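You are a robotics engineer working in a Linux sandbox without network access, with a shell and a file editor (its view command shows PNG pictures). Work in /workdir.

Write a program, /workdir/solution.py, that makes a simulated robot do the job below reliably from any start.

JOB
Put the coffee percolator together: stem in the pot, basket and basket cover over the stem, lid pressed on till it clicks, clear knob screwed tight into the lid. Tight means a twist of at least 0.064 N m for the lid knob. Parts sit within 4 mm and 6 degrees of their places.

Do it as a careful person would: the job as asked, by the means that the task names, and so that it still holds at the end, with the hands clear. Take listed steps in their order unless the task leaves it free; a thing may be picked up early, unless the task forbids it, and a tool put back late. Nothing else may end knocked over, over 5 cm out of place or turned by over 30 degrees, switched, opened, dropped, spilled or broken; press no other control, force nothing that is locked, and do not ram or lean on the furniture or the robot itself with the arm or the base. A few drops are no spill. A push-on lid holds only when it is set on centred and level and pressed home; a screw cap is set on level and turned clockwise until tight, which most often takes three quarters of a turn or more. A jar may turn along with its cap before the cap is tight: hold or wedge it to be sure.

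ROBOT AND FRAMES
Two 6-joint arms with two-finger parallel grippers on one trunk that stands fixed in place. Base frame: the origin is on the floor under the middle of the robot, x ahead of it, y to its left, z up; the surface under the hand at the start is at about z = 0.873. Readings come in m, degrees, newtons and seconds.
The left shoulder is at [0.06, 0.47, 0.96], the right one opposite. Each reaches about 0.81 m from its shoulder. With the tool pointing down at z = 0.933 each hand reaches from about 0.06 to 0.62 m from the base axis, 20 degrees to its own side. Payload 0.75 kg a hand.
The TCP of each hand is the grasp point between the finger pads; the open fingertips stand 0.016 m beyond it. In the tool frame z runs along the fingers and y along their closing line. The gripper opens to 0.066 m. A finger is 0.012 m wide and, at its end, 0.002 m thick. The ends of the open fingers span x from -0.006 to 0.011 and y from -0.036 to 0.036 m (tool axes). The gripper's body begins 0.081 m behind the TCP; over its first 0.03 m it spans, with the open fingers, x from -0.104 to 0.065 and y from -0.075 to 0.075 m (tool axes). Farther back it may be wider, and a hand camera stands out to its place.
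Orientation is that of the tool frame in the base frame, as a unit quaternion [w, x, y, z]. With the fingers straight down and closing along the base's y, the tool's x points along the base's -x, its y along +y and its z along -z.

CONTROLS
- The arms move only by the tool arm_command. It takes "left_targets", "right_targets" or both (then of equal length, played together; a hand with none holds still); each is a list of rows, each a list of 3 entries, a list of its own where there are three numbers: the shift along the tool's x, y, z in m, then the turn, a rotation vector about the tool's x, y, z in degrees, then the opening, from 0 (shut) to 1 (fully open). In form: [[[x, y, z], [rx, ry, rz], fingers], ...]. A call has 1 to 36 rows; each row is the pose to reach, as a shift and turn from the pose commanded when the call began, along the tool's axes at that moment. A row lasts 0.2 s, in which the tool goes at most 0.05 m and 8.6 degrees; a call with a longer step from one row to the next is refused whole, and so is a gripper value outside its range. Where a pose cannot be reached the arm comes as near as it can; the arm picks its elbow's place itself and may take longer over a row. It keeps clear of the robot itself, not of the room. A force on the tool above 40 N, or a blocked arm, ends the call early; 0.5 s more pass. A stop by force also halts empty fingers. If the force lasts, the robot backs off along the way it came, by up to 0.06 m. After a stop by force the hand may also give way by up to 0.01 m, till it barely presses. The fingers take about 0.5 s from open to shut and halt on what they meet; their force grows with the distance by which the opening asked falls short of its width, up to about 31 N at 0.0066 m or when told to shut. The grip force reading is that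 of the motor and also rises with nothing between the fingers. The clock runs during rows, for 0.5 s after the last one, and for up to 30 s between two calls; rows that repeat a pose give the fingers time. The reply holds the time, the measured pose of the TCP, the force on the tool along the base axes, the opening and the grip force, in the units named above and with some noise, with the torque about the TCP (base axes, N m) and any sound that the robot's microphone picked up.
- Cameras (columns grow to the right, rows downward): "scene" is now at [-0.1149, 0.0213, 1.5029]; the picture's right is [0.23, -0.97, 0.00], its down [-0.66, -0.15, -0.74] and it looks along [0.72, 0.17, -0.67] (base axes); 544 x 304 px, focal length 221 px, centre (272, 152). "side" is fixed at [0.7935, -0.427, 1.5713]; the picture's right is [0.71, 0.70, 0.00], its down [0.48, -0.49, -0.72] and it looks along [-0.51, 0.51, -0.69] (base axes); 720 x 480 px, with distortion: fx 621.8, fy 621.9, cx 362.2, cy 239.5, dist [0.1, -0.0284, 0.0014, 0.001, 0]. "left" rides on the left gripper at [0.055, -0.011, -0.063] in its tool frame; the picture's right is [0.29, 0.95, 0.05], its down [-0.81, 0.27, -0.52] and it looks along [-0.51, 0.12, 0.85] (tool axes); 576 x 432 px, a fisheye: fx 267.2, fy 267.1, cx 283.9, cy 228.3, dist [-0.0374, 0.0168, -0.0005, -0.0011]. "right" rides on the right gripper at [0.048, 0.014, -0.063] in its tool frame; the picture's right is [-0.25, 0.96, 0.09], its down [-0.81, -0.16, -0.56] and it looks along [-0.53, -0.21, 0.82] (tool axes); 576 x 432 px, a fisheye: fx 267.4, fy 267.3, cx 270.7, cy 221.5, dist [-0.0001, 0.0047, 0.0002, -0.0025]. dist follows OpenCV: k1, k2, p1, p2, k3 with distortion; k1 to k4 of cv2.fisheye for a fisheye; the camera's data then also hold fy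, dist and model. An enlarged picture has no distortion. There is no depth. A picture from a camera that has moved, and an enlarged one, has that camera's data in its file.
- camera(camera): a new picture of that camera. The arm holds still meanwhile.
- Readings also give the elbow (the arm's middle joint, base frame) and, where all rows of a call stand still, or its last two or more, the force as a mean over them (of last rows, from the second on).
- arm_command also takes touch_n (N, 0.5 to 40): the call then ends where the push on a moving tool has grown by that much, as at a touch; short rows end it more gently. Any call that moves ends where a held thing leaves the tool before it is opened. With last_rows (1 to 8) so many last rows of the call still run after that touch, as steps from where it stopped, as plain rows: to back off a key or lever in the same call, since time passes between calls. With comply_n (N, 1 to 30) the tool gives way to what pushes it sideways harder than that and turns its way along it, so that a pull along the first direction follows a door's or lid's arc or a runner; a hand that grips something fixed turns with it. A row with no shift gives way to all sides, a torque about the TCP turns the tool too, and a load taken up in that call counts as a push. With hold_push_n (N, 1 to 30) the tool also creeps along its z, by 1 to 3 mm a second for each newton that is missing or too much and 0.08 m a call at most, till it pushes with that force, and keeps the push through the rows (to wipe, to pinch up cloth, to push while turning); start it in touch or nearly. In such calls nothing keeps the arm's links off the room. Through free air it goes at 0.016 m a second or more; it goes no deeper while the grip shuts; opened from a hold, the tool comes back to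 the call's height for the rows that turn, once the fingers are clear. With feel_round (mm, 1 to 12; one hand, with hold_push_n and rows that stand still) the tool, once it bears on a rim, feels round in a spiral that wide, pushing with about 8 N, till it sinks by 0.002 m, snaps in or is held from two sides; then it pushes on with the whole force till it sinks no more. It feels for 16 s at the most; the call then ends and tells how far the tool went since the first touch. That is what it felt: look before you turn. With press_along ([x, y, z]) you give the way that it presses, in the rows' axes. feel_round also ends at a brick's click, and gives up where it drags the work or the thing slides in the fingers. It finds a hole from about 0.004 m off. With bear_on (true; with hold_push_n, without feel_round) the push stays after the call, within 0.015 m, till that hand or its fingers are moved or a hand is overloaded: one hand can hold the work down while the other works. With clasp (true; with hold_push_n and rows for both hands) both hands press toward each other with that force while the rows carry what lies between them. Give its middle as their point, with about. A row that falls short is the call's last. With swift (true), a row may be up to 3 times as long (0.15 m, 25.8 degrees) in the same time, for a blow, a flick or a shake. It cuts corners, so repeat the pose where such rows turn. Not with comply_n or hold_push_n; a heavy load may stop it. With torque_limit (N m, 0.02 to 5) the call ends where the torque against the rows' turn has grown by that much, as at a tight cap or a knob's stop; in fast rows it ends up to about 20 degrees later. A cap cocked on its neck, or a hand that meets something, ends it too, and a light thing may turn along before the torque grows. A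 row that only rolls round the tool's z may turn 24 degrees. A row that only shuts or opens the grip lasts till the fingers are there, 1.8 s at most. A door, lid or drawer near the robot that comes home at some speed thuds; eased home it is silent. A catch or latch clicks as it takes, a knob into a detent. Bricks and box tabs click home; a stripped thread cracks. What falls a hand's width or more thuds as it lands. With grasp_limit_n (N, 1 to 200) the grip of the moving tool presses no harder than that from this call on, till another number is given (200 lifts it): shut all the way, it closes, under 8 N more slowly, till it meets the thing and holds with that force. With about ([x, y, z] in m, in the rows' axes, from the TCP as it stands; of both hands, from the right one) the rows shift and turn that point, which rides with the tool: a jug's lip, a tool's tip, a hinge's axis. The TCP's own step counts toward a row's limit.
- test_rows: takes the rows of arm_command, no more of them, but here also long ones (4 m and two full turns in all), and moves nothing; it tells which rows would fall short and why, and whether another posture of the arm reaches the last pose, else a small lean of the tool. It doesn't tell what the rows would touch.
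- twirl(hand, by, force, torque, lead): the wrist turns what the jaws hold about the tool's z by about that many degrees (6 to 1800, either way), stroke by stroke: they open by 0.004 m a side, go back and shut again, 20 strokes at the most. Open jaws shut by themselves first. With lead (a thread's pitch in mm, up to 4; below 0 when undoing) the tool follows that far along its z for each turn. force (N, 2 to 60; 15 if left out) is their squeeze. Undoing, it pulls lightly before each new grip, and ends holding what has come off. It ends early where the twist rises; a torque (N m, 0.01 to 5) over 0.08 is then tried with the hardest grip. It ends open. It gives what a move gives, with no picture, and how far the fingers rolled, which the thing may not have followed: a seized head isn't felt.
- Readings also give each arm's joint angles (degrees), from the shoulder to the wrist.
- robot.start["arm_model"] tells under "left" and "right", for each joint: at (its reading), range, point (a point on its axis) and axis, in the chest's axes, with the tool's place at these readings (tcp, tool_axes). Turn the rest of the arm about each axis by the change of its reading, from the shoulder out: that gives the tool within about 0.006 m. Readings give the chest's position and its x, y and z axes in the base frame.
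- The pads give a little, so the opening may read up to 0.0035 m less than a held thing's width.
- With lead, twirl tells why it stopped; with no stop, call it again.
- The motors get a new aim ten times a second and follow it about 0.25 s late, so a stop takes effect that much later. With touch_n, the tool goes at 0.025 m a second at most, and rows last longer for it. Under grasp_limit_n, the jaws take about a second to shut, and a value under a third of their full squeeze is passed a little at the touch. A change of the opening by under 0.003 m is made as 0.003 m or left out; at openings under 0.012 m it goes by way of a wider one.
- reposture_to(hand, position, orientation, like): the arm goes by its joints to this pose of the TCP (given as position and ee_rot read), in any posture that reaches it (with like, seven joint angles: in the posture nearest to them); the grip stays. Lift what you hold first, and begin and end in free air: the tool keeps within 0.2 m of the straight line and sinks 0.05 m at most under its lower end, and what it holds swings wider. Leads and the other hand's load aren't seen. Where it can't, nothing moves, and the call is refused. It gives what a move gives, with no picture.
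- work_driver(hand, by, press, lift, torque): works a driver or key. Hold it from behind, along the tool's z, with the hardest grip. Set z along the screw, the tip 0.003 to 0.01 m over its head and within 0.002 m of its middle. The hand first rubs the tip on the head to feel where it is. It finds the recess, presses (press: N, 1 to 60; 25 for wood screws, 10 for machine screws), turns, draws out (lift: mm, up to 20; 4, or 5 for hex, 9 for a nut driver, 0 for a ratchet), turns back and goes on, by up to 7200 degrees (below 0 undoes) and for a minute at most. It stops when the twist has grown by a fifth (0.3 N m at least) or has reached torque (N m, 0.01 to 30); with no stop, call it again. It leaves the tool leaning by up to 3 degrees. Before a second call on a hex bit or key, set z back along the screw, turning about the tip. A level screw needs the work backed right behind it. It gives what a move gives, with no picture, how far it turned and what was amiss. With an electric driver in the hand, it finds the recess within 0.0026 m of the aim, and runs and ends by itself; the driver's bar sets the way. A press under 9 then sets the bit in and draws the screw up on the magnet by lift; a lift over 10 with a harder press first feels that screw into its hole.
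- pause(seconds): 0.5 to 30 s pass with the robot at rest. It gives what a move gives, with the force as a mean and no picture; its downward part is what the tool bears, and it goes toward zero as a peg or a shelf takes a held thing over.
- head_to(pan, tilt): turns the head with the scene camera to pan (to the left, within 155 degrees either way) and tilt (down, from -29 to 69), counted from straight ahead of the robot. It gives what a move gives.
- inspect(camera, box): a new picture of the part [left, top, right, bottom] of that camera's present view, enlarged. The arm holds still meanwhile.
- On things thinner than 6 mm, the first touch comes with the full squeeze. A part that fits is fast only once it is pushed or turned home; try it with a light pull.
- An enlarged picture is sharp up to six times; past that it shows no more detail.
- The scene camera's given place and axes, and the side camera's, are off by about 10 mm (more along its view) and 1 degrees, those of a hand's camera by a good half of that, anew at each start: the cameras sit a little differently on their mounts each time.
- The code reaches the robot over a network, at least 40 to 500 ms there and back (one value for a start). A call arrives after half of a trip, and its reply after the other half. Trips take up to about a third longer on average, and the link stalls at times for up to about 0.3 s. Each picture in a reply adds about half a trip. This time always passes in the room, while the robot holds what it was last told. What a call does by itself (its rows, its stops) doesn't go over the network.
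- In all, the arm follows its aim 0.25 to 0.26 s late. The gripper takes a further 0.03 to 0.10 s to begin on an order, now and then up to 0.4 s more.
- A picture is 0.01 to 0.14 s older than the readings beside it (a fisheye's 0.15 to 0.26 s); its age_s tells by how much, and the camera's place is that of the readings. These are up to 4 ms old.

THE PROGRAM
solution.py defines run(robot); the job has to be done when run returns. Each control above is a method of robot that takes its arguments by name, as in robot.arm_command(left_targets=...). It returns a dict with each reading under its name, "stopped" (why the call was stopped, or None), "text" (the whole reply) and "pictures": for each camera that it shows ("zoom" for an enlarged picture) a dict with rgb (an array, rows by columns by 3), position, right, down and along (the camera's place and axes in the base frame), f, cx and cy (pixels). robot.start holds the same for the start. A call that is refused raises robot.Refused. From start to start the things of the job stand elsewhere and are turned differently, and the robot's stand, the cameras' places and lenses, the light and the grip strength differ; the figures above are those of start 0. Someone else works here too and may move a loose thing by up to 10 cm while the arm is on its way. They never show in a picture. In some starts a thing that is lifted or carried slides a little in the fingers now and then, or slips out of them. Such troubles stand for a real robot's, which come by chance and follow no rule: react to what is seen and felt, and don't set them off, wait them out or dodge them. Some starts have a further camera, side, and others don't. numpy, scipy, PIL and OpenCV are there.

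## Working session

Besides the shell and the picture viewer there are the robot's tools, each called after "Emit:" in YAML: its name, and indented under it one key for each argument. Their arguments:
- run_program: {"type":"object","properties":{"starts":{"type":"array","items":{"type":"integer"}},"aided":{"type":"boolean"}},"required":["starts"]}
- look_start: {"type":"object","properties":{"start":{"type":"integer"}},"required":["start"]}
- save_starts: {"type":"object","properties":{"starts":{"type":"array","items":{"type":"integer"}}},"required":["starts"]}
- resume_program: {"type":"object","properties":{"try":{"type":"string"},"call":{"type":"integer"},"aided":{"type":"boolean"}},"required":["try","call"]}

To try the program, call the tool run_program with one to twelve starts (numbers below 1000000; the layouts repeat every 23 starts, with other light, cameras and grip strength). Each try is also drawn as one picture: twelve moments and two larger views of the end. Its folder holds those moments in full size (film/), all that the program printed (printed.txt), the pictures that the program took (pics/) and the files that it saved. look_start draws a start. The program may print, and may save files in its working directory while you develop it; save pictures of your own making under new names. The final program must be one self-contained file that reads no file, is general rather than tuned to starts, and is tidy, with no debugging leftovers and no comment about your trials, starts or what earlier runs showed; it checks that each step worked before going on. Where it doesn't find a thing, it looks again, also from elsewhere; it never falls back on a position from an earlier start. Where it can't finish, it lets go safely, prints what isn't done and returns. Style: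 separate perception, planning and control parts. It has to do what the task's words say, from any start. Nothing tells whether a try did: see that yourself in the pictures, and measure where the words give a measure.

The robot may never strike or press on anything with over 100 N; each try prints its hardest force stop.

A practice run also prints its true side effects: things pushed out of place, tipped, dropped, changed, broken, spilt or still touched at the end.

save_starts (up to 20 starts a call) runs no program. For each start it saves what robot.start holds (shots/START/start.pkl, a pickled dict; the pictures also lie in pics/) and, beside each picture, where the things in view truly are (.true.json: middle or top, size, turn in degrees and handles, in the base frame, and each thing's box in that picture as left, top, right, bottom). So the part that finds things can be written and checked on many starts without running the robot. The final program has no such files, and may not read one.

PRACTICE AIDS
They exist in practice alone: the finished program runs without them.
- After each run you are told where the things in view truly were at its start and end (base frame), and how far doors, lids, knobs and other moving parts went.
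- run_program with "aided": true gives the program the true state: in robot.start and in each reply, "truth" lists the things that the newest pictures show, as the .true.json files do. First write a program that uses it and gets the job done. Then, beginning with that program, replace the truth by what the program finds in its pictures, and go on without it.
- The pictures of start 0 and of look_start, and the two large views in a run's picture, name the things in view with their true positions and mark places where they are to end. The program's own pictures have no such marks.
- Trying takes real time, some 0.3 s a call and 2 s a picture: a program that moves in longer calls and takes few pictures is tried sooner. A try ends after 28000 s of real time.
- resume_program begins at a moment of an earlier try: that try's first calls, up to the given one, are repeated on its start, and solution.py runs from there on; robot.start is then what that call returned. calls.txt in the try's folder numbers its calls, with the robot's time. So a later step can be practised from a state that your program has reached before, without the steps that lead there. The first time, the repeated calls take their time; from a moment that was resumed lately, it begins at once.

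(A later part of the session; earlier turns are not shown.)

```bash
cd /workdir && cat src/c_vision.py src/d_calibration.py
```

```text
# ---------------------------------------------------------------------------
# Perception: fitting shapes to the edges in a picture
# ---------------------------------------------------------------------------

def camera_pose(picture):
    axes = np.c_[picture["right"], picture["down"], picture["along"]]
    return Pose(picture["position"], Rotation.from_matrix(axes).as_matrix())


def sample(image, pixels):
    return cv2.remap(image, pixels.astype(np.float32), None, cv2.INTER_LINEAR,
                     borderMode=cv2.BORDER_REPLICATE)


class View:
    """A picture without distortion, and the pose of its camera."""

    SLANTS = 12

    def __init__(self, picture, pose):
        self.rgb, self.focal, self.pose = picture["rgb"], picture["f"], pose
        self.centre = np.array([picture["cx"], picture["cy"]]) - 0.5
        self.size = np.array(self.rgb.shape[1::-1])
        self.image = cv2.GaussianBlur(self.rgb.astype(np.float32), (0, 0), 0.7)
        self._distances = None

    def project(self, points):
        local = self.pose.to_local(points)
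        return local[..., :2] / np.maximum(local[..., 2:], 1e-4) * self.focal + self.centre

    def ray(self, pixels):
        flat = (np.asarray(pixels, float) - self.centre) / self.focal
        return unit(flat @ self.pose.R[:, :2].T + self.pose.axis)

    def holds(self, pixels, margin=3):
        return np.all((pixels >= margin) & (pixels <= self.size - 1 - margin), axis=-1)

    def pixels_per_metre(self, point):
        return self.focal / max(self.pose.to_local(point)[2], 0.02)

    def trace(self, points, tangents):
        """Pixels of edge points, and the edges' normals in the picture."""
        pixels = self.project(points)
        along = unit(self.project(points + tangents * 1e-4) - pixels)
        return pixels, np.c_[-along[:, 1], along[:, 0]]

    def slant_of(self, normals):
        angle = np.arctan2(normals[:, 1], normals[:, 0])
        return np.rint(angle / np.pi * self.SLANTS).astype(int) % self.SLANTS

    def distances(self):
        """For each slant and pixel: how far the nearest edge of that slant is."""
        if self._distances is None:
            soft = cv2.GaussianBlur(self.image, (0, 0), 1.0)
            gx, gy = cv2.Sobel(soft, -1, 1, 0) / 8, cv2.Sobel(soft, -1, 0, 1) / 8
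            third = np.full(3, 1 / 3, np.float32)
            a, b = (gx * gx - gy * gy) @ third, (2 * gx * gy) @ third
            angle, strength = 0.5 * np.arctan2(b, a), np.sqrt(np.hypot(a, b))
            grid = np.dstack(np.indices(angle.shape, dtype=np.float32)[::-1])
            across = np.dstack([np.cos(angle), np.sin(angle)])
            beside = {k: sample(strength, grid + k * across) for k in (-3, -1, 1, 3)}
            edge = ((strength >= np.maximum(beside[-1], beside[1]))
                    & (strength - np.minimum(beside[-3], beside[3]) > 0.9))
            rows, columns = np.nonzero(edge)
            maps = np.ones((self.SLANTS,) + edge.shape, np.uint8)
            for k, plain in enumerate(maps):
                alike = abs(wrap(2 * (angle[edge] - k * np.pi / self.SLANTS))) < 2 * np.pi / self.SLANTS
                plain[rows[alike], columns[alike]] = 0
            self._distances = np.array([cv2.distanceTransform(m, cv2.DIST_L2, 3) for m in maps])
        return self._distances

    def agreement(self, pixels, slants, spread):
        """How well edges of these slants lie at these pixels; mere clutter counts less."""
        inside = self.holds(pixels, 0)
        x, y = np.moveaxis(np.rint(pixels * inside[..., None]).astype(int), -1, 0)
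        along, across = [np.exp(-0.5 * (self.distances()[k, y, x].clip(0, 6 * spread) / spread) ** 2)
                         for k in (slants, (slants + self.SLANTS // 2) % self.SLANTS)]
        return along * (1 - 0.4 * across) * inside

    def match(self, pixels, normals, spread):
        """Offset along each normal to the likeliest edge, and its weight from 0 to 1."""
        reach = int(np.ceil(3 * spread)) + 2
        steps = np.arange(-reach, reach + 1.0)
        line = pixels[:, None] + steps[None, :, None] * normals[:, None]
        along = np.c_[normals[:, 1], -normals[:, 0]][:, None]
        strip = sum(sample(self.image, line + k * along) for k in range(-2, 3)) / 5
        slope = np.sqrt((((strip[:, 2:] - strip[:, :-2]) / 2) ** 2).mean(axis=2))
        a, b, c = slope[:, :-2], slope[:, 1:-1], slope[:, 2:]
        peak = (b > a) & (b >= c)
        offset = steps[2:-2] + peak * 0.5 * (a - c) / np.minimum(a - 2 * b + c, -1e-6)
        weight = peak * b ** 4 / (b ** 4 + 1.6 ** 4) * np.exp(-0.5 * (offset / spread) ** 2)
        best = np.arange(len(pixels)), (weight * b ** 0.3).argmax(axis=1)
        return offset[best], weight[best]

    def open_outline(self, body, screens):
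        """The body's edge points that are in the picture and behind none of the screens."""
        points, tangents = body.outline(self.pose.p)
        shown = self.holds(self.project(points))
        for screen in screens:
            shown &= ~screen.hides(points, self.pose.p)
        return points[shown], tangents[shown], shown.mean() if len(shown) else 0.0


class Sighting(Body):
    """A body as fitted in one view.

    score: share of its open outline that lies on edges; shown: share of the outline that is open;
    weight: inverse covariance of a shift and turn of its pose.
    """

    def __init__(self, shape, pose, eye, score=0.0, shown=0.0, weight=None):
        super().__init__(shape, pose)
        self.eye, self.score, self.shown, self.weight = eye, score, shown, weight


def refine(view, body, screens, spread, tilt=3 * DEG, upright=UP):
    """Pulls a body onto the edges that lie within about spread pixels of its outline."""
    pose = body.pose
    for width in np.r_[spread, np.geomspace(max(spread, 1.2), 1.2, 9), 1.2]:
        points, tangents, shown = view.open_outline(Body(body.shape, pose), screens)
        if len(points) < 20:
            return Sighting(body.shape, pose, view.pose)
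        pixels, normals = view.trace(points, tangents)
        offset, weight = view.match(pixels, normals, width)
        local = view.pose.to_local(points)
        pull = np.c_[normals, -(normals * local[:, :2]).sum(1) / local[:, 2]] @ view.pose.R.T
        pull *= view.focal / local[:, 2:]
        J = np.c_[pull, np.cross(points - pose.p, pull)]
        stiffness = weight / (2 * width) ** 2
        H = J.T @ (J * stiffness[:, None])
        prior = np.diag([0.01 ** -2] * 3 + [tilt ** -2] * 3)
        prior[3:, 3:] += np.outer(pose.axis, pose.axis) * 1e4
        righting = np.r_[0, 0, 0, np.cross(pose.axis, upright)] / tilt ** 2
        pose = pose.nudged(np.linalg.solve(H + prior, J.T @ (stiffness * offset) + righting))
    return Sighting(body.shape, pose, view.pose, weight.mean(), shown, H)


def best_apart(places, scores, apart, count):
    """Indices of the best scores whose places lie some way apart."""
    scores, chosen = np.array(scores, float), []
    while len(chosen) < count and len(scores) and scores.max() > -np.inf:
        chosen.append(int(scores.argmax()))
        scores[norm(places - places[chosen[-1]]) < apart] = -np.inf
    return chosen


def lattice(*axes):
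    return np.stack(np.meshgrid(*axes), axis=-1).reshape(-1, len(axes))


def search_shift(view, body, screens, steps, counts, keep):
    """The body at its best shifts, up to so many steps across and along the line of sight."""
    points, tangents, _ = view.open_outline(body, screens)
    if len(points) < 20:
        return [body]
    stride = len(points) // 150 + 1
    points, tangents = points[::stride], tangents[::stride]
    slants = view.slant_of(view.trace(points, tangents)[1])
    pivot = body.at(body.shape.pivot)
    weight = np.exp(-abs((points - pivot) @ body.pose.axis) / 0.06)
    grid = lattice(*[np.arange(-count, count + 1) for count in counts])
    axes = swing(view.pose.axis, unit(pivot - view.pose.p)) @ view.pose.R
    shifts = (grid * steps) @ axes.T
    spread = max(1.2, 0.6 * steps[0] * view.pixels_per_metre(pivot))
    scores = view.agreement(view.project(points + shifts[:, None]), slants, spread) @ weight
    return [Body(body.shape, body.pose.shifted(shifts[i])) for i in best_apart(grid, scores, 1.9, keep)]


def search_tilt(view, body, screens, reach):
    """The body at its best tilt about its pivot."""
    points, tangents, _ = view.open_outline(body, screens)
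    if len(points) < 20:
        return body
    pivot = body.at(body.shape.pivot)
    side = np.linspace(-reach, reach, 21)
    tilts = lattice(side, side, [0]) @ body.pose.R.T
    moved = points + np.cross(tilts[:, None], points - pivot)
    spread = max(1.5, 0.05 * reach * body.shape.height * view.pixels_per_metre(pivot))
    scores = view.agreement(view.project(moved), view.slant_of(view.trace(points, tangents)[1]), spread)
    R = turn(tilts[scores.sum(axis=1).argmax()])
    return Body(body.shape, Pose(pivot + R @ (body.pose.p - pivot), R @ body.pose.R))


def locate(view, guess, screens, reach, tilt=3 * DEG, depth=None):
    """The best sighting of a body within reach, and within about twice tilt, of a guess."""
    step = np.clip(reach / 8, 1 * MM, 2.5 * MM)
    stretch = np.clip(0.7 * norm(guess.pose.p - view.pose.p) / guess.shape.radius, 1, 4)
    steps = step * np.array([1, 1, stretch])
    counts = np.ceil([reach, reach, reach if depth is None else depth] / steps)
    sightings = []
    for body in search_shift(view, guess, screens, steps, counts, 4):
        body = search_shift(view, body, screens, steps / 2.5, (3, 3, 3), 1)[0]
        if body.shape.height > 0.1:
            body = search_tilt(view, body, screens, 2 * tilt)
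        spread = np.clip(1.2 * MM * view.pixels_per_metre(body.at(body.shape.pivot)), 2, 5)
        sightings.append(refine(view, body, screens, spread, tilt, guess.pose.axis))
    return max(sightings, key=lambda s: s.score * min(1.0, 0.7 + s.shown))
# ---------------------------------------------------------------------------
# Perception: calibrating arms and cameras on the parts that stand on the counter
# ---------------------------------------------------------------------------

class Calibration:
    """Joint offsets, camera mount errors, the parts' scale and the counter's height."""

    OFFSETS = {"left": slice(0, 6), "right": slice(6, 12)}
    MOUNTS = {"left": slice(12, 18), "right": slice(18, 24), "scene": slice(24, 30)}
    SCALE, COUNTER, SIZE = 30, 31, 32
    SPREAD = np.r_[np.tile([0.8, 0.5, 0.5, 2.0, 1.5, 2.5], 2) * DEG,
                   np.tile([5 * MM, 5 * MM, 9 * MM, 0.4 * DEG, 0.4 * DEG, 0.4 * DEG], 2),
                   8 * MM, 8 * MM, 18 * MM, 0.8 * DEG, 0.8 * DEG, 0.8 * DEG, 0.04, 15 * MM]
    FLOOR = np.diag(np.r_[[0.3 * MM] * 3, [0.3 * DEG] * 2] ** 2)

    def __init__(self, chains, counter):
        self.chains = chains
        self.prior = np.r_[np.zeros(self.SCALE), 1.0, counter]
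        self.state = self.prior.copy()
        self.covariance = np.diag(self.SPREAD ** 2)
        self.sightings, self.mount_fits, self.marks = [], [], {}

    @property
    def scale(self):
        return self.state[self.SCALE]

    @property
    def counter(self):
        return self.state[self.COUNTER]

    def offsets(self, side):
        return self.state[self.OFFSETS[side]]

    def mount(self, camera):
        return Pose().nudged(self.state[self.MOUNTS[camera]])

    def tool(self, side, q):
        return self.chains[side].forward(q + self.offsets(side))

    def eye(self, camera, q, bracket):
        """True pose of a camera whose read pose is bracket (in the tool frame for a hand's)."""
        carrier = self.tool(camera, q) if camera in self.chains else Pose()
        return carrier @ bracket @ self.mount(camera)

    def sensitivity(self, camera, q, eye, point):
        """How the place and tilt of a thing seen at that point change with the state."""
        J = np.zeros((6, len(self.state)))
        if camera in self.chains:
            J[:, self.OFFSETS[camera]] = self.chains[camera].jacobian(q + self.offsets(camera), point)
        J[:, self.MOUNTS[camera]] = np.block([[eye.R, np.cross(eye.R.T, point - eye.p).T],
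                                              [np.zeros((3, 3)), eye.R]])
        J[:3, self.SCALE] = (point - eye.p) / self.scale
        return J[:5]

    def doubt(self, camera, q, eye, point):
        """Standard deviation of where that camera would see the point."""
        J = self.sensitivity(camera, q, eye, point)[:3, :self.SIZE]
        return np.sqrt(np.linalg.eigvalsh(J @ self.covariance @ J.T)[-1])

    def add_fingers(self, shot, fingers):
        """Takes in a fit of the fingers, made in the tool frame."""
        error = Pose().step_to(shot.bracket.inverse() @ fingers.pose.inverse() @ fingers.eye)
        R = fingers.eye.R
        J = np.block([[R, np.cross(R.T, fingers.pose.p - fingers.eye.p).T], [np.zeros((3, 3)), R]])
        floor = np.diag(np.r_[[0.3 * MM] * 3, [0.3 * DEG] * 3] ** 2)
        weight = np.linalg.inv(np.linalg.inv(fingers.weight + np.eye(6)) + floor)
        self.mount_fits.append((shot.camera, error, J.T @ weight @ J))
        self.solve()

    def add_standing(self, name, shot, sighting):
        """Takes in a sighting of a part that stands upright on the counter."""
        if name not in self.marks:
            self.marks[name] = len(self.state)
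            self.state = np.r_[self.state, sighting.pose.p[:2]]
        seen = sighting.eye.inverse() @ sighting.pose
        seen.p /= sighting.shape.scale
        spread = np.linalg.inv(sighting.weight[:5, :5] + np.eye(5)) + self.FLOOR
        self.sightings.append((shot.camera, shot.q, shot.bracket, seen, np.linalg.inv(spread),
                               self.marks[name]))
        self.solve()

    def forget_place(self, name):
        self.marks.pop(name, None)

    def solve(self):
        for softness in (3000.0, 100.0, 15.0, 15.0):
            H = np.diag(np.r_[self.SPREAD ** -2, np.ones(len(self.state) - self.SIZE)])
            g = np.zeros(len(self.state))
            g[:self.SIZE] = (self.prior - self.state[:self.SIZE]) / self.SPREAD ** 2
            for camera, error, weight in self.mount_fits:
                part = self.MOUNTS[camera]
                H[part, part] += weight
                g[part] += weight @ (error - self.state[part])
            for camera, q, bracket, seen, weight, mark in self.sightings:
                eye = self.eye(camera, q, bracket)
                pose = eye @ Pose(seen.p * self.scale, seen.R)
                place = [mark, mark + 1, self.COUNTER]
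                error = np.r_[pose.p - self.state[place], np.cross(UP, pose.axis)[:2]]
                J = self.sensitivity(camera, q, eye, pose.p)
                J[[0, 1, 2], place] = -1
                trust = weight / (1 + error @ weight @ error / softness)
                H += J.T @ trust @ J
                g -= J.T @ trust @ error
            covariance = np.linalg.inv(H)
            self.state = self.state + covariance @ g
        self.covariance = covariance[:self.SIZE, :self.SIZE]
```

```bash
cd /workdir && cat src/f_eyes.py src/g_kinematics.py src/h_paths.py
```

```text
# ---------------------------------------------------------------------------
# Perception: taking pictures
# ---------------------------------------------------------------------------

class Shot(View):
    """A view together with the readings at which it was taken."""

    def __init__(self, picture, camera, q, bracket, calibration):
        super().__init__(picture, calibration.eye(camera, q, bracket))
        self.camera, self.q, self.bracket = camera, q, bracket


class Camera:
    """The scene camera, or that of an arm."""

    def __init__(self, robot, name, calibration, arm=None):
        self.robot, self.name, self.calibration, self.arm = robot, name, calibration, arm
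        self.adopt(robot.start["pictures"].get(name) or self.picture())

    def picture(self):
        return self.robot.camera(camera=self.name)["pictures"][self.name]

    def adopt(self, picture):
        self.lens, self.bracket = picture, self.bracket_of(picture)
        self.size = np.array(picture["rgb"].shape[1::-1])

    def bracket_of(self, picture):
        carrier = self.arm.chain.forward(self.q) if self.arm else Pose()
        return carrier.inverse() @ camera_pose(picture)

    @property
    def q(self):
        return self.arm.q if self.arm else None

    @property
    def mount(self):
        return self.bracket @ self.calibration.mount(self.name)

    @property
    def pose(self):
        return self.calibration.eye(self.name, self.q, self.bracket)

    def doubt(self, point):
        return self.calibration.doubt(self.name, self.q, self.pose, point)

    def pixels(self, local):
        """Where points in the camera's frame lie in its plain picture."""
        lens, local = self.lens, np.atleast_2d(local)
        if lens.get("model") == "fisheye":
            angle = np.arctan2(norm(local[:, :2]), local[:, 2])
            bent = angle * np.polyval([*lens["dist"][3::-1], 1], angle ** 2)
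            flat = unit(local[:, :2]) * bent[:, None]
        else:
            flat = local[:, :2] / np.maximum(local[:, 2:], 0.01)
        return flat * [lens["f"], lens.get("fy", lens["f"])] + [lens["cx"], lens["cy"]]

    def enlarge(self, box):
        picture = self.robot.inspect(camera=self.name, box=[int(round(b)) for b in box])["pictures"]["zoom"]
        return Shot(picture, self.name, self.q, self.bracket_of(picture), self.calibration)

    def look(self, points, margin):
        """An enlarged picture of some points, with a margin (in m) round them."""
        local = self.pose.to_local(points)
        pixels, pad = self.pixels(local), margin * self.lens["f"] / norm(local)[:, None]
        limit = np.minimum(self.size / 2, 185 if self.arm else np.inf)
        first, last = self.size / 2 - limit, self.size / 2 + limit
        low = np.clip((pixels - pad).min(axis=0), first, last - 40)
        high = np.clip((pixels + pad).max(axis=0), low + 40, last)
        return self.enlarge(np.r_[low, high])

    def calibrate_mount(self):
        """Finds how a hand's camera sits on its bracket, from where it sees the fingers."""
        shot = self.enlarge(self.size[[0, 1, 0, 1]] * [0.2, 0.23, 0.78, 0.97])
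        shot.pose = shot.bracket @ self.calibration.mount(self.name)
        fingers = locate(shot, Body(Fingers(self.arm.gap), Pose()), [], 16 * MM, 0.5 * DEG, 20 * MM)
        if fingers.score > 0.45:
            self.calibration.add_fingers(shot, fingers)
        return fingers
# ---------------------------------------------------------------------------
# Planning: the arm's kinematics
# ---------------------------------------------------------------------------

JOINTS = [0, 1, 3, 4, 5, 6]


class Chain:
    """Waist, shoulder, elbow and a spherical wrist, sized from the arm model."""

    def __init__(self, start, side):
        model = start["arm_model"][side]
        points = np.array(model["point"]) + start["chest position"]
        upper = points[3] - points[1]
        self.shoulder = points[1]
        self.mirror = np.sign(model["axis"][0][2])
        self.upper = norm(upper)
        self.fore = norm(points[5] - points[3])
        self.hand = norm(np.array(model["tcp"]) - model["point"][5])
        self.crank = angle_between(upper, UP) * np.sign(upper[0]) - model["at"][1] * DEG
        self.limits = np.array(model["range"])[JOINTS].T * DEG

    def skeleton(self, q):
        """Elbow, wrist and tool pose at the joint angles q."""
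        out = heading(self.mirror * q[0])
        lean, slope = q[1] + self.crank, q[1] + q[2]
        elbow = self.shoulder + self.upper * (out * np.sin(lean) + UP * np.cos(lean))
        wrist = elbow + self.fore * (out * np.sin(slope) + UP * np.cos(slope))
        R = (turn([0, 0, self.mirror * q[0]]) @ turn([0, slope, 0])
             @ turn([0, 0, self.mirror * q[3]]) @ turn([0, q[4], 0])
             @ turn([0, 0, self.mirror * q[5]]))
        return elbow, wrist, Pose(wrist + self.hand * R[:, 2], R)

    def forward(self, q):
        return self.skeleton(q)[2]

    def slack(self, tool):
        """How much farther the arm could stretch at this tool pose."""
        return self.upper + self.fore - norm(tool.p - self.hand * tool.axis - self.shoulder)

    def inverse(self, tool):
        """Joint angles for a tool pose, elbow up; None where it is out of reach."""
        span = tool.p - self.hand * tool.axis - self.shoulder
        cosine = (span @ span - self.upper ** 2 - self.fore ** 2) / (2 * self.upper * self.fore)
        if abs(cosine) > 0.99:
            return None
        bend = np.arccos(cosine)
        lean = (np.arctan2(norm(span[:2]), span[2])
                - np.arctan2(self.fore * np.sin(bend), self.upper + self.fore * cosine))
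        W = (turn([0, 0, bearing(span)]) @ turn([0, lean + bend, 0])).T @ tool.R
        q = np.array([self.mirror * bearing(span), lean - self.crank, bend + self.crank,
                      self.mirror * np.arctan2(W[1, 2], W[0, 2]), np.arccos(min(W[2, 2], 1.0)),
                      self.mirror * np.arctan2(W[2, 1], -W[2, 0])])
        within = np.all(q > self.limits[0] + 2 * DEG) and np.all(q < self.limits[1] - 2 * DEG)
        return q if within else None

    def hinges(self, q):
        """A point on each joint's axis, and that axis."""
        elbow, wrist, tool = self.skeleton(q)
        across, fore = heading(self.mirror * q[0] + np.pi / 2), unit(wrist - elbow)
        axes = [self.mirror * UP, across, across, self.mirror * fore,
                turn(self.mirror * q[3] * fore) @ across, self.mirror * tool.axis]
        return np.array([self.shoulder] * 2 + [elbow] + [wrist] * 3), np.array(axes)

    def jacobian(self, q, point):
        """Shift of a point that rides on the tool, and the tool's turn, for each joint's turn."""
        origins, axes = self.hinges(q)
        return np.c_[np.cross(axes, point - origins), axes].T

    def gravity(self, q):
        """Rough torque of the arm's own weight on each joint."""
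        origins, axes = self.hinges(q)
        links = [(2, 7.8, origins[1:3].mean(0)), (3, 7.4, origins[2:4].mean(0)),
                 (6, 7.4, self.forward(q).to_world([-0.01, 0, -0.12]))]
        return sum((np.arange(6) < borne_by) * (np.cross(middle - origins, -weight * UP) * axes).sum(1)
                   for borne_by, weight, middle in links)
# ---------------------------------------------------------------------------
# Planning: clearance and paths
# ---------------------------------------------------------------------------

PAD_MIDDLE, FINGERTIP = 2.4 * MM, 17.5 * MM
DOWNWARD = np.diag([-1.0, 1.0, -1.0])


def attitude(yaw, pitch):
    """Tool axes with level jaws; the fingers lean toward yaw by pitch, the camera behind them."""
    return turn([0, 0, yaw]) @ turn([0, -pitch, 0]) @ DOWNWARD


def yaw_of(tool):
    return bearing(tool.R[:, 1]) - np.pi / 2


def hand_balls(gap):
    """Balls (x, y, z, radius) that stand for the gripper, in the tool frame."""
    levels = [(17.5, -3, 7.5, 2), (8, -6, 9.5, 6), (0, -9, 11, 10), (-9, -12, 13, 14),
              (-18, -16, 15, 18), (-27, -19, 17, 22), (-36, -22, 18, 25), (-53, -28, 20, 30),
              (-70, -28, 22, 36)]
    fingers = [(x, side * (y + gap / 2 / MM), z, 1) for z, back, front, thick in levels
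               for x in (back, front) for y in (0, thick) for side in (-1, 1)]
    rail = [(x, y, -100, 22) for x in (-15, 15) for y in (-57, -30, 0, 30, 57)]
    housing = [(x, 0, z, 31) for x in (-50, -80) for z in (-108, -130)]
    camera = [(55, y, -76, 20) for y in (-15, 15)]
    wrist = [(0, 0, z, 45) for z in (-135, -170, -200)]
    return np.array(fingers + rail + housing + camera + wrist) * MM


def body_balls(body):
    return np.c_[body.extent(), np.full(len(body.extent()), 1 * MM)]


class Room:
    """What a hand must keep off: the counter, upright cylinders (x, y, radius, top), and balls."""

    def __init__(self, counter, cylinders, balls=()):
        self.counter = counter
        self.cylinders = np.reshape(cylinders, (-1, 4))
        self.balls = np.reshape(balls, (-1, 4))

    def clearance(self, balls):
        points, radii = balls[:, None, :3], balls[:, 3:]
        beside = norm(points[..., :2] - self.cylinders[:, :2]) - self.cylinders[:, 2]
        above = points[..., 2] - self.cylinders[:, 3]
        to_cylinders = np.hypot(beside.clip(0), above.clip(0)) + np.maximum(beside, above).clip(None, 0)
        to_balls = norm(points - self.balls[:, :3]) - self.balls[:, 3]
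        to_counter = np.where(radii > 5 * MM, points[..., 2] - self.counter, 1.0)
        return (np.hstack([to_cylinders, to_balls, to_counter]) - radii).min()


def arm_balls(chain, q, hand):
    """Balls of a whole arm in the base frame, given those of its hand."""
    elbow, wrist, tool = chain.skeleton(q)
    forearm = np.c_[np.linspace(wrist, elbow, 6)[1:], np.full(5, 0.04)]
    return np.vstack([np.c_[tool.to_world(hand[:, :3]), hand[:, 3]], forearm])


def sweep(start, goal, long_way):
    """Poses from start to goal that turn about the vertical, so that a held part stays upright."""
    swivel = wrap(yaw_of(goal) - yaw_of(start))
    swivel -= long_way * 2 * np.pi * (1 if swivel > 0 else -1)
    lean = turn_vector(turn(-UP * swivel) @ goal.R @ start.R.T)
    shift = goal.p - start.p
    count = int(max(norm(shift) / 0.018, np.hypot(swivel, norm(lean)) / (6 * DEG))) + 1
    return [Pose(start.p + shift * f, turn(UP * swivel * f) @ turn(lean * f) @ start.R)
            for f in np.arange(1, count + 1) / count]


class Pilot:
    """Finds clear ways for one arm with a given hand and load."""

    def __init__(self, chain, room, gap, load=None):
        self.chain, self.room, self.load = chain, room, load
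        self.hand = np.vstack([hand_balls(gap)] + ([body_balls(load)] if load else []))

    def clearance(self, tool):
        q = self.chain.inverse(tool)
        return -1.0 if q is None else self.room.clearance(arm_balls(self.chain, q, self.hand))

    def passable(self, start, poses, margin):
        last = self.chain.inverse(start)
        for tool in poses:
            q = self.chain.inverse(tool)
            if q is None or (last is not None and abs(q - last).max() > 35 * DEG):
                return False
            if self.room.clearance(arm_balls(self.chain, q, self.hand)) < margin(tool):
                return False
            last = q
        return True

    def raised(self, tool, height):
        """The pose lifted toward that height, as far as the arm reaches."""
        while tool.p[2] < height - 0.005 and self.chain.inverse(tool.shifted(UP * 0.015)) is not None:
            tool = tool.shifted(UP * 0.01)
        return tool

    def drawn_in(self, tool, height):
        """The pose at that height, nearer to the shoulder by as much as lets the hand turn there."""
        out = (tool.p - self.chain.shoulder) * [1, 1, 0]
        rise = height - self.chain.hand * tool.axis[2] - self.chain.shoulder[2]
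        stretch = np.sqrt(max((self.chain.upper + self.chain.fore - 0.03) ** 2 - rise ** 2, 0))
        reach = max(stretch - self.chain.hand * norm(tool.axis[:2]), 0.3)
        return Pose(np.r_[(self.chain.shoulder + unit(out) * min(norm(out), reach))[:2], height], tool.R)

    def legs(self, start, goal):
        yield sweep(start, goal, long_way=False)
        a, b = self.chain.inverse(start), self.chain.inverse(goal)
        if a is None or b is None:
            return
        if abs(b - a)[5] > 120 * DEG:
            yield sweep(start, goal, long_way=True)
        if not self.load:
            count = int((abs(b - a) * [3, 3, 2, 1, 1, 1]).max() / (6 * DEG)) + 2
            yield [self.chain.forward(q) for q in np.linspace(a, b, count)[1:]]

    def detours(self, start, goal):
        yield []
        level = max(start.p[2], goal.p[2])
        for height in level + np.array([0, 0.03, 0.06, 0.1, 0.14, 0.18, 0.22]):
            ends = self.raised(start, height), self.raised(goal, height)
            near = [self.drawn_in(end, height) for end in ends]
            for middle in ([], near[:1], near[1:], near):
                yield [ends[0], *middle, ends[1]]

    def route(self, start, goal):
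        """Tool poses from start to goal, or None. Only near its ends may the way be narrow."""
        ends = [(end, self.clearance(end) - 2 * MM) for end in (start, goal)]
        for wanted in (0.025, 0.012):
            def margin(tool):
                return min([wanted] + [max(room, -0.02) + 0.3 * norm((tool.p - end.p)[:2])
                                       for end, room in ends])

            for stops in self.detours(start, goal):
                poses = []
                for a, b in zip([start] + stops, stops + [goal]):
                    leg = next((way for way in self.legs(a, b) if self.passable(a, way, margin)), None)
                    if leg is None:
                        break
                    poses += leg
                else:
                    return poses
        return None
```

```bash
cd /workdir && cat src/j_arm.py dev/t_phys.py dev/t_p1.py dev/mk.sh
```

```text
# ---------------------------------------------------------------------------
# Control: one arm
# ---------------------------------------------------------------------------

FULL_GAP = 0.066
SAG = np.array([0, 0.165, 0.147, 1.05, 1.0, 0]) * DEG
FRICTION = np.array([0.27, 0.22, 0.35, 0.17, 0.13, 0.3]) * DEG
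FRICTION_PER_LOAD = np.array([0, 0.07, 0, 0, 0, 0]) * DEG
SCATTER_ONWARD = np.array([0.08, 0.10, 0.13, 0.15, 0.15, 0.15]) * DEG
SCATTER_BACK = np.array([0.12, 0.22, 0.33, 0.17, 0.17, 0.17]) * DEG


class Trouble(Exception):
    """A step did not go as it should."""


class Arm:
    """Moves one arm in the calibrated frame, allowing for the sag and friction of its joints."""

    def __init__(self, robot, side, calibration):
        self.robot, self.side, self.calibration = robot, side, calibration
        self.chain = calibration.chains[side]
        self.read(robot.start)
        self.opening = self.gap
        self.sense, self.friction = np.zeros(6), FRICTION.copy()
        self.resync()

    def read(self, reply):
        self.reply = reply
        q = np.array(reply[self.side + "_joint angles"])[JOINTS] * DEG
        place = self.chain.forward(q).p
        J = self.chain.jacobian(q, place)[:3]
        miss = reply[self.side + "_position"] - place
        self.q = q + J.T @ np.linalg.solve(J @ J.T + 0.04 * np.eye(3), miss)
        self.gap = reply[self.side + "_finger_gap"]

    def resync(self):
        """Guesses the motors' aim afresh, after the robot has changed it by itself."""
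        self.aim, self.unsure = self.q + self.lag(self.q, 0), np.ones(6, bool)

    def lag(self, q, sense):
        load = self.chain.gravity(q)
        return sense * (self.friction + FRICTION_PER_LOAD * abs(load)) - SAG * load

    @property
    def tool(self):
        return self.calibration.tool(self.side, self.q)

    def joints_for(self, tool):
        q = self.chain.inverse(tool)
        if q is None:
            raise Trouble(f"the {self.side} arm cannot reach {np.round(tool.p, 3)}")
        return q - self.calibration.offsets(self.side)

    def send(self, aims, **options):
        """Plays rows through these aims of the motors."""
        base = self.chain.forward(self.aim).inverse()
        poses = [base @ self.chain.forward(aim) for aim in aims]
        fingers = float(np.clip(self.opening / FULL_GAP, 0, 1))
        rows = [[pose.p.tolist(), (turn_vector(pose.R) / DEG).tolist(), fingers] for pose in poses]
        self.read(self.robot.arm_command(**{self.side + "_targets": rows}, **options))
        self.aim = aims[-1]
        if self.reply["stopped"]:
            self.resync()
            raise Trouble(f"the {self.side} arm was stopped: {self.reply['stopped']}")

    def rows_between(self, a, b, pace):
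        step = self.chain.forward(a).step_to(self.chain.forward(b))
        share = max(norm(step[:3]) / pace, norm(step[3:]) / (7 * DEG), abs(b - a).max() / (8 * DEG))
        if share <= 1:
            return [b]
        marks = np.linspace(a, b, int(np.ceil(1.1 * share)) + 1)
        return [row for p, q in zip(marks, marks[1:]) for row in self.rows_between(p, q, 1.2 * pace)]

    def follow(self, path, pace=0.025, free=True):
        """Goes through a path of joint angles, by at most pace a row."""
        start, last, aims = self.q, self.q, [self.aim]
        for q in path:
            moving = abs(q - last) > 0.04 * DEG
            self.sense = np.where(moving, np.sign(q - last), self.sense)
            last = np.where(moving, q, last)
            aim = np.where(moving, q + self.lag(q, self.sense), aims[-1])
            aims += self.rows_between(aims[-1], aim, pace)
        aims = aims[1:] + aims[-1:]
        for first in range(0, len(aims), 36):
            self.send(aims[first:first + 36])
        if free:
            self.learn_lag(last != start, abs(self.q - start) > 0.3 * DEG)

    def learn_lag(self, driven, moved):
        """Takes in how far the driven joints came to rest behind their aim."""
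        surplus = driven * (self.aim - self.q - self.lag(self.q, self.sense))
        lesson = 0.25 * surplus * ~self.unsure
        self.aim = self.aim - np.where(self.unsure, surplus, lesson)
        self.friction = np.clip(self.friction + self.sense * lesson, FRICTION - 0.25 * DEG,
                                FRICTION + 0.25 * DEG)
        self.unsure &= ~moved

    def line(self, goal, pace=0.02, free=True):
        """Takes the tool straight to a pose."""
        self.follow([self.joints_for(pose) for pose in poses_between(self.tool, goal)], pace, free)

    def miss(self, goal, point):
        """Shift of a point of the tool, and turn, that are left to the goal."""
        return np.r_[goal.to_world(point) - self.tool.to_world(point), self.tool.step_to(goal)[3:]]

    def nudge(self, goal, point, across, height, free=True):
        """One small move toward the goal, by those joints that promise the least error."""
        weights = 1 / np.r_[across, across, height, [1.2 * DEG] * 3]
        miss = self.miss(goal, point) * weights
        J = self.chain.jacobian(self.q + self.calibration.offsets(self.side), self.tool.to_world(point))
        J *= weights[:, None]
        options = []
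        for used in lattice(*[[0, 1]] * 6)[1:]:
            A = J * used
            step = np.linalg.solve(A.T @ A + np.eye(6) / (3 * DEG) ** 2, A.T @ miss)
            scatter = np.where(step * self.sense > 0, SCATTER_ONWARD, SCATTER_BACK)
            left = norm(miss - A @ step)
            options.append((left > 0.75 * norm(miss), left ** 2 + ((A * scatter) ** 2).sum(), step))
        self.follow([self.q + min(options, key=lambda option: option[:2])[2]], 3 * MM, free)

    def settle(self, goal, point, across, height, tries=8):
        """Corrects till a point of the tool is where the goal has it; returns what is left."""
        for _ in range(tries):
            miss = self.miss(goal, point)
            if norm(miss[:2]) < across and abs(miss[2]) < height and norm(miss[3:]) < 2 * DEG:
                break
            self.nudge(goal, point, across, height)
        return self.miss(goal, point)[:3]

    def grip(self, opening, **options):
        self.opening = opening
        self.send([self.aim] * 3, **options)
import pickle,os,time
NAMES={'percolator pot':'pot','percolator stem':'stem','percolator basket':'basket','basket cover':'cover','percolator lid':'lid','lid knob':'knob'}
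np.set_printoptions(precision=2,suppress=True,linewidth=200)
NP=[0]
def snap(v,bodies,screens,tag):
    k=1.5; im=cv2.resize(np.ascontiguousarray(v.rgb[...,::-1]),None,fx=k,fy=k,interpolation=cv2.INTER_CUBIC)
    for b in bodies:
        P,T,_=v.open_outline(b,screens)
        if len(P)==0: continue
        u,n=v.trace(P,T); w=v.match(u,n,1.2)[1]; u=(u+.5)*k-.5
        for i,x in enumerate(u): cv2.circle(im,tuple(np.rint(x*16).astype(int)),12,(0,0,255) if w[i]<0.4 else (0,255,255),-1,cv2.LINE_AA,4)
    NP[0]+=1; cv2.imwrite(f'v{NP[0]:03d}_{tag}.jpg',im)
GRIP={'stem':(124,3.83),'basket':(31,6.75),'cover':(11,7.71),'lid':(23.5,18.14),'knob':(9.5,15.07)}
SEAT={'stem':3,'basket':66.6,'cover':106,'lid':127.4,'knob':153.9}
class X:
    def __init__(s,robot,saved=None):
        s.robot=robot; st=robot.start
        if saved: robot.start={**saved['start'],**{k:v for k,v in st.items() if k!='pictures'},'pictures':{}}
        s.start0={k:v for k,v in robot.start.items() if k!='pictures'}
        chains={h:Chain(robot.start,h) for h in('left','right')}; s.cal=cal=Calibration(chains,0.872); s.arms={h:Arm(robot,h,cal) for h in chains}; s.cams={h:Camera(robot,h,cal,s.arms[h]) for h in chains}; s.scene=Camera(robot,'scene',cal)
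        s.arm,s.cam=s.arms['left'],s.cams['left']; s.held=None; s.inside=[]
        if saved:
            cal.state,cal.covariance,s.P,s.inside,s.handle=[saved[k] for k in('state','cov','P','inside','handle')]; s.frozen=True
            if saved['held']: s.held=Body(s.shape(saved['held'][0]),Pose(*saved['held'][1:])); s.name=saved['held'][0]; s.arm.opening=0
            s.arm.aim=saved['aim']; s.arm.unsure*=0
        else:
            T={NAMES[t['name']]:t for t in robot.start['truth'] if t['name'] in NAMES}; s.P={k:np.array(t['centre'][:2]) for k,t in T.items()}; s.handle=T['pot']['yaw']*DEG; s.P['pot']-=0.0125*heading(s.handle)[:2]; s.frozen=False
    def save(s,tag):
        pickle.dump(dict(start=s.start0,state=s.cal.state,cov=s.cal.covariance,P=s.P,inside=s.inside,handle=s.handle,aim=s.arm.aim,held=s.held and (s.name,s.held.pose.p,s.held.pose.R)),open(f'state_{tag}.pkl','wb')); print('SAVED',tag,'time',s.arm.reply['time'])
    def shape(s,k): return SHAPES[k].scaled(s.cal.scale)
    def body(s,k): return Body(s.shape(k),Pose([*s.P['pot'],s.cal.counter+SEAT[k]*MM*s.cal.scale] if k in s.inside else [*s.P[k],s.cal.counter]))
    def fingers(s): return [Block(s.arm.tool.to_world(x),0.0015) for x in finger_corners(s.arm.gap)]
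    def look(s,k,reach=None,tag=''):
        b=s.body(k); reach=reach or np.clip(3*s.cam.doubt(b.pose.p),0.012,0.035); sh=s.cam.look(b.extent(),reach*0.7)
        scr=s.fingers()+[s.body(o) for o in list(s.P)+s.inside if o!=k]+([Body(s.held.shape,s.arm.tool@s.held.pose)] if s.held else [])
        g=locate(sh,b,scr,reach); ok=g.score>0.5 and g.shown>0.25; snap(sh,[g],scr,k+tag)
        print(f'  v{NP[0]} look',k,round(g.score,2),round(g.shown,2),'d',(g.pose.p-b.pose.p)/MM,'top',(g.at(b.shape.height)-b.at(b.shape.height))/MM,g.pose.axis[:2]/DEG)
        if ok and k in s.P:
            if not s.frozen and k!='knob' and g.shown>0.6: s.cal.add_standing(k,sh,g); g.pose=s.cal.eye(sh.camera,sh.q,sh.bracket)@Pose(sh.pose.to_local(g.pose.p)*s.cal.scale/g.shape.scale,sh.pose.R.T@g.pose.R)
            s.P[k]=g.at(g.shape.pivot)[:2]
        return g
    def inhand(s,tag=''):
        b=Body(s.held.shape,s.arm.tool@s.held.pose); sh=s.cam.look(b.extent(),0.006); scr=s.fingers()+[s.body('pot')]; g=locate(sh,b,scr,0.008,5*DEG); snap(sh,[g],scr,'held'+tag)
        new=s.arm.tool.inverse()@g.pose; print(f'  v{NP[0]} held',round(g.score,2),round(g.shown,2),'d',(new.p-s.held.pose.p)/MM,(new.axis-s.held.pose.axis)/DEG,'tilt',g.pose.axis[:2]/DEG,'foot',(g.pose.p-s.body('pot').pose.p)/MM,'gap',s.arm.gap)
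        if g.score>0.4: s.held.pose=new
    def room(s,skip=()):
        c=[[*s.P[k],s.shape(k).radius,s.cal.counter+s.shape(k).height] for k in s.P if k not in skip and k!='stem']
        if 'stem' in s.P and 'stem' not in skip: c+=[[*s.P['stem'],0.04,s.cal.counter+0.015],[*s.P['stem'],0.008,s.cal.counter+0.145]]
        if 'pot' not in skip: c+=[[*(s.P['pot']+r*heading(s.handle)[:2]),0.012,s.cal.counter+0.128] for r in(-0.058,0.065,0.085)]+[[*s.P['pot'],0.018 if k!='stem' else 0.004,s.body(k).at(s.shape(k).height)[2]] for k in s.inside]
        return Room(s.cal.counter,c)
    def pilot(s,skip=(),gap=None): return Pilot(s.arm.chain,s.room(skip),gap or s.arm.gap,s.held)
    def travel(s,goal,pace=0.03):
        t=time.time(); r=s.pilot().route(s.arm.tool,goal)
        if r is None: raise Trouble('no route')
        s.arm.follow([s.arm.joints_for(p) for p in r],pace); print('  travel',len(r),'miss',(goal.p-s.arm.tool.p)/MM)
    def grasp(s,k,foot,yaw,pitch):
        R=attitude(yaw,pitch); back=4*MM if k in('cover','lid') else 7*MM
        return Pose(foot+UP*(GRIP[k][0]*MM*s.cal.scale+back*np.cos(pitch)+4*MM*abs(np.sin(pitch)))-R@[PAD_MIDDLE,0,FINGERTIP-back],R)
    def bestyaw(s,fn,lifts,pl):
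        def sc(y):
            c=min(pl.clearance(fn(y).shifted(UP*l)) for l in lifts)
            return -9 if c<0 else min(c,0.03)+min(s.arm.chain.slack(fn(y).shifted(UP*max(lifts))),0.04)-abs(s.arm.chain.inverse(fn(y))[5]-s.arm.q[5])*0.001-(abs(s.arm.chain.inverse(fn(y))[5])>165*DEG)
        y=max(np.arange(-180,180,7.5)*DEG,key=sc); print('  yaw',y/DEG,sc(y),s.arm.chain.inverse(fn(y))/DEG); return y
    def calibrate(s):
        for g in(0.03,0.066): s.arm.grip(g); s.cam.calibrate_mount()
        for ks,yaw,pitch in ((('cover','lid'),-40,0),(('basket','cover'),30,10),(('pot','cover'),-130,-25),(('pot','lid'),110,-40),(('basket','stem'),60,-10),(('pot','basket'),-30,20)):
            c=np.mean([s.body(k).at(0.03) for k in ks],0); R=attitude(yaw*DEG,pitch*DEG); tool=Pose(c-R@s.cam.mount.to_world(unit([0,-.4,1])*0.28),R)
            if s.pilot().clearance(tool)<0.02: print('skip',ks); continue
            s.travel(tool)
            for k in ks: s.look(k)
        print('cal',s.cal.scale,s.cal.counter,s.cal.state[:6]/DEG)
    def pick(s,k,pitch):
        print('PICK',k); gap=min(2*GRIP[k][1]*MM+0.018,0.066); s.arm.opening=gap
        y=s.bestyaw(lambda y:s.grasp(k,s.body(k).pose.p,y,pitch),(0,0.05),s.pilot((k,),gap)); G=lambda:s.grasp(k,s.body(k).pose.p,y,pitch); tip=(0,0,FINGERTIP)
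        s.travel(G().shifted(UP*0.04)); s.look(k); s.arm.line(G().shifted(UP*0.022)); print('  settle',s.arm.settle(G().shifted(UP*0.022),tip,1.5*MM,4*MM)/MM)
        s.arm.line(G(),0.008); print('  down',(G().p-s.arm.tool.p)/MM,s.arm.settle(G(),tip,1*MM,1*MM)/MM); t0=s.arm.tool
        s.arm.grip(0); s.arm.grip(0); print('  gap',s.arm.gap,2*GRIP[k][1],s.arm.reply['left_gripper_force'],(s.arm.tool.p-t0.p)/MM)
        s.held=Body(s.shape(k),s.arm.tool.inverse()@s.body(k).pose); s.name=k; del s.P[k]; s.inhand('shut'); s.arm.line(s.arm.tool.shifted(UP*0.03),0.01); s.inhand('up')
    def over(s,foot,yaw):
        R=swing(attitude(0,0)@s.held.pose.axis,UP)@attitude(0,0); R=turn([0,0,yaw])@R; return Pose(foot-R@s.held.pose.p,R)
    def side(s,tag):
        c=s.body('pot').at(0.14); snap(s.scene.look([c],0.08),[],[],'scene'+tag)
    def put(s,k):
        print('PUT',k); base=lambda:s.body('pot').pose.p; entry=(146 if k in('basket','cover') else 135 if k!='knob' else 160.5)*MM*s.cal.scale; seat=SEAT[k]*MM*s.cal.scale; hov=max(entry,0.146)+0.012
        y=s.bestyaw(lambda y:s.over(base()+UP*hov,y),(0,0.005),s.pilot()); s.travel(s.over(base()+UP*hov,y),0.02); s.inhand('over'); keep=s.P['pot'].copy(); s.look('pot'); s.P['pot']=keep
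        xy=s.tip if k in('basket','cover') else s.P['pot']; G=lambda z:s.over(np.r_[xy,s.cal.counter+z],y); pt=s.held.pose.p
        miss=lambda z:(G(z).to_world(pt)-s.arm.tool.to_world(pt))/MM
        s.arm.line(G(entry+4*MM),0.004); t=s.arm.reply['time']; print('  pre',miss(entry+4*MM),s.arm.settle(G(entry+3*MM),pt,0.5*MM,1.5*MM)/MM,s.arm.reply['time']-t); s.side('pre'); s.save(k+'_pre')
        for z in [z for z in (entry-3*MM,entry-12*MM) if z>seat+3*MM]+[seat+2*MM,seat-2*MM]:
            s.arm.line(G(z),0.006); print('  at',round(z/MM),miss(z),s.arm.reply['left_contact_force']); keep=s.held.pose; s.inhand('low'); s.held.pose=keep
        s.save(k+'_seat')
    def release(s,k):
        s.arm.grip(s.arm.gap+0.012); s.held=None; s.inside.append(k); s.arm.line(s.pilot().raised(s.arm.tool,s.cal.counter+0.2),0.01); s.look('pot'); g=s.look(k); s.side('done')
        if k=='stem': s.tip=g.at(g.shape.height)[:2]
        if k=='basket': s.tip=g.at(0.079)[:2]
        s.save(k+'_done')
def run(robot):
    x=X(robot); r=x.arms['right']; r.follow([r.joints_for(Pose([0.28,-0.45,1.15],attitude(0,0)))])
    x.calibrate(); x.save('cal')
    for k,p in (('stem',-42),('basket',-30),('cover',-25)):
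        x.pick(k,p*DEG); x.put(k); x.release(k)
#!/bin/bash
cd /workdir; : > solution.py
for f in src/*.py "$@"; do [ -s solution.py ] && printf '\n\n' >> solution.py; cat $f >> solution.py; done
python3 -m py_compile solution.py && wc -l solution.py
```

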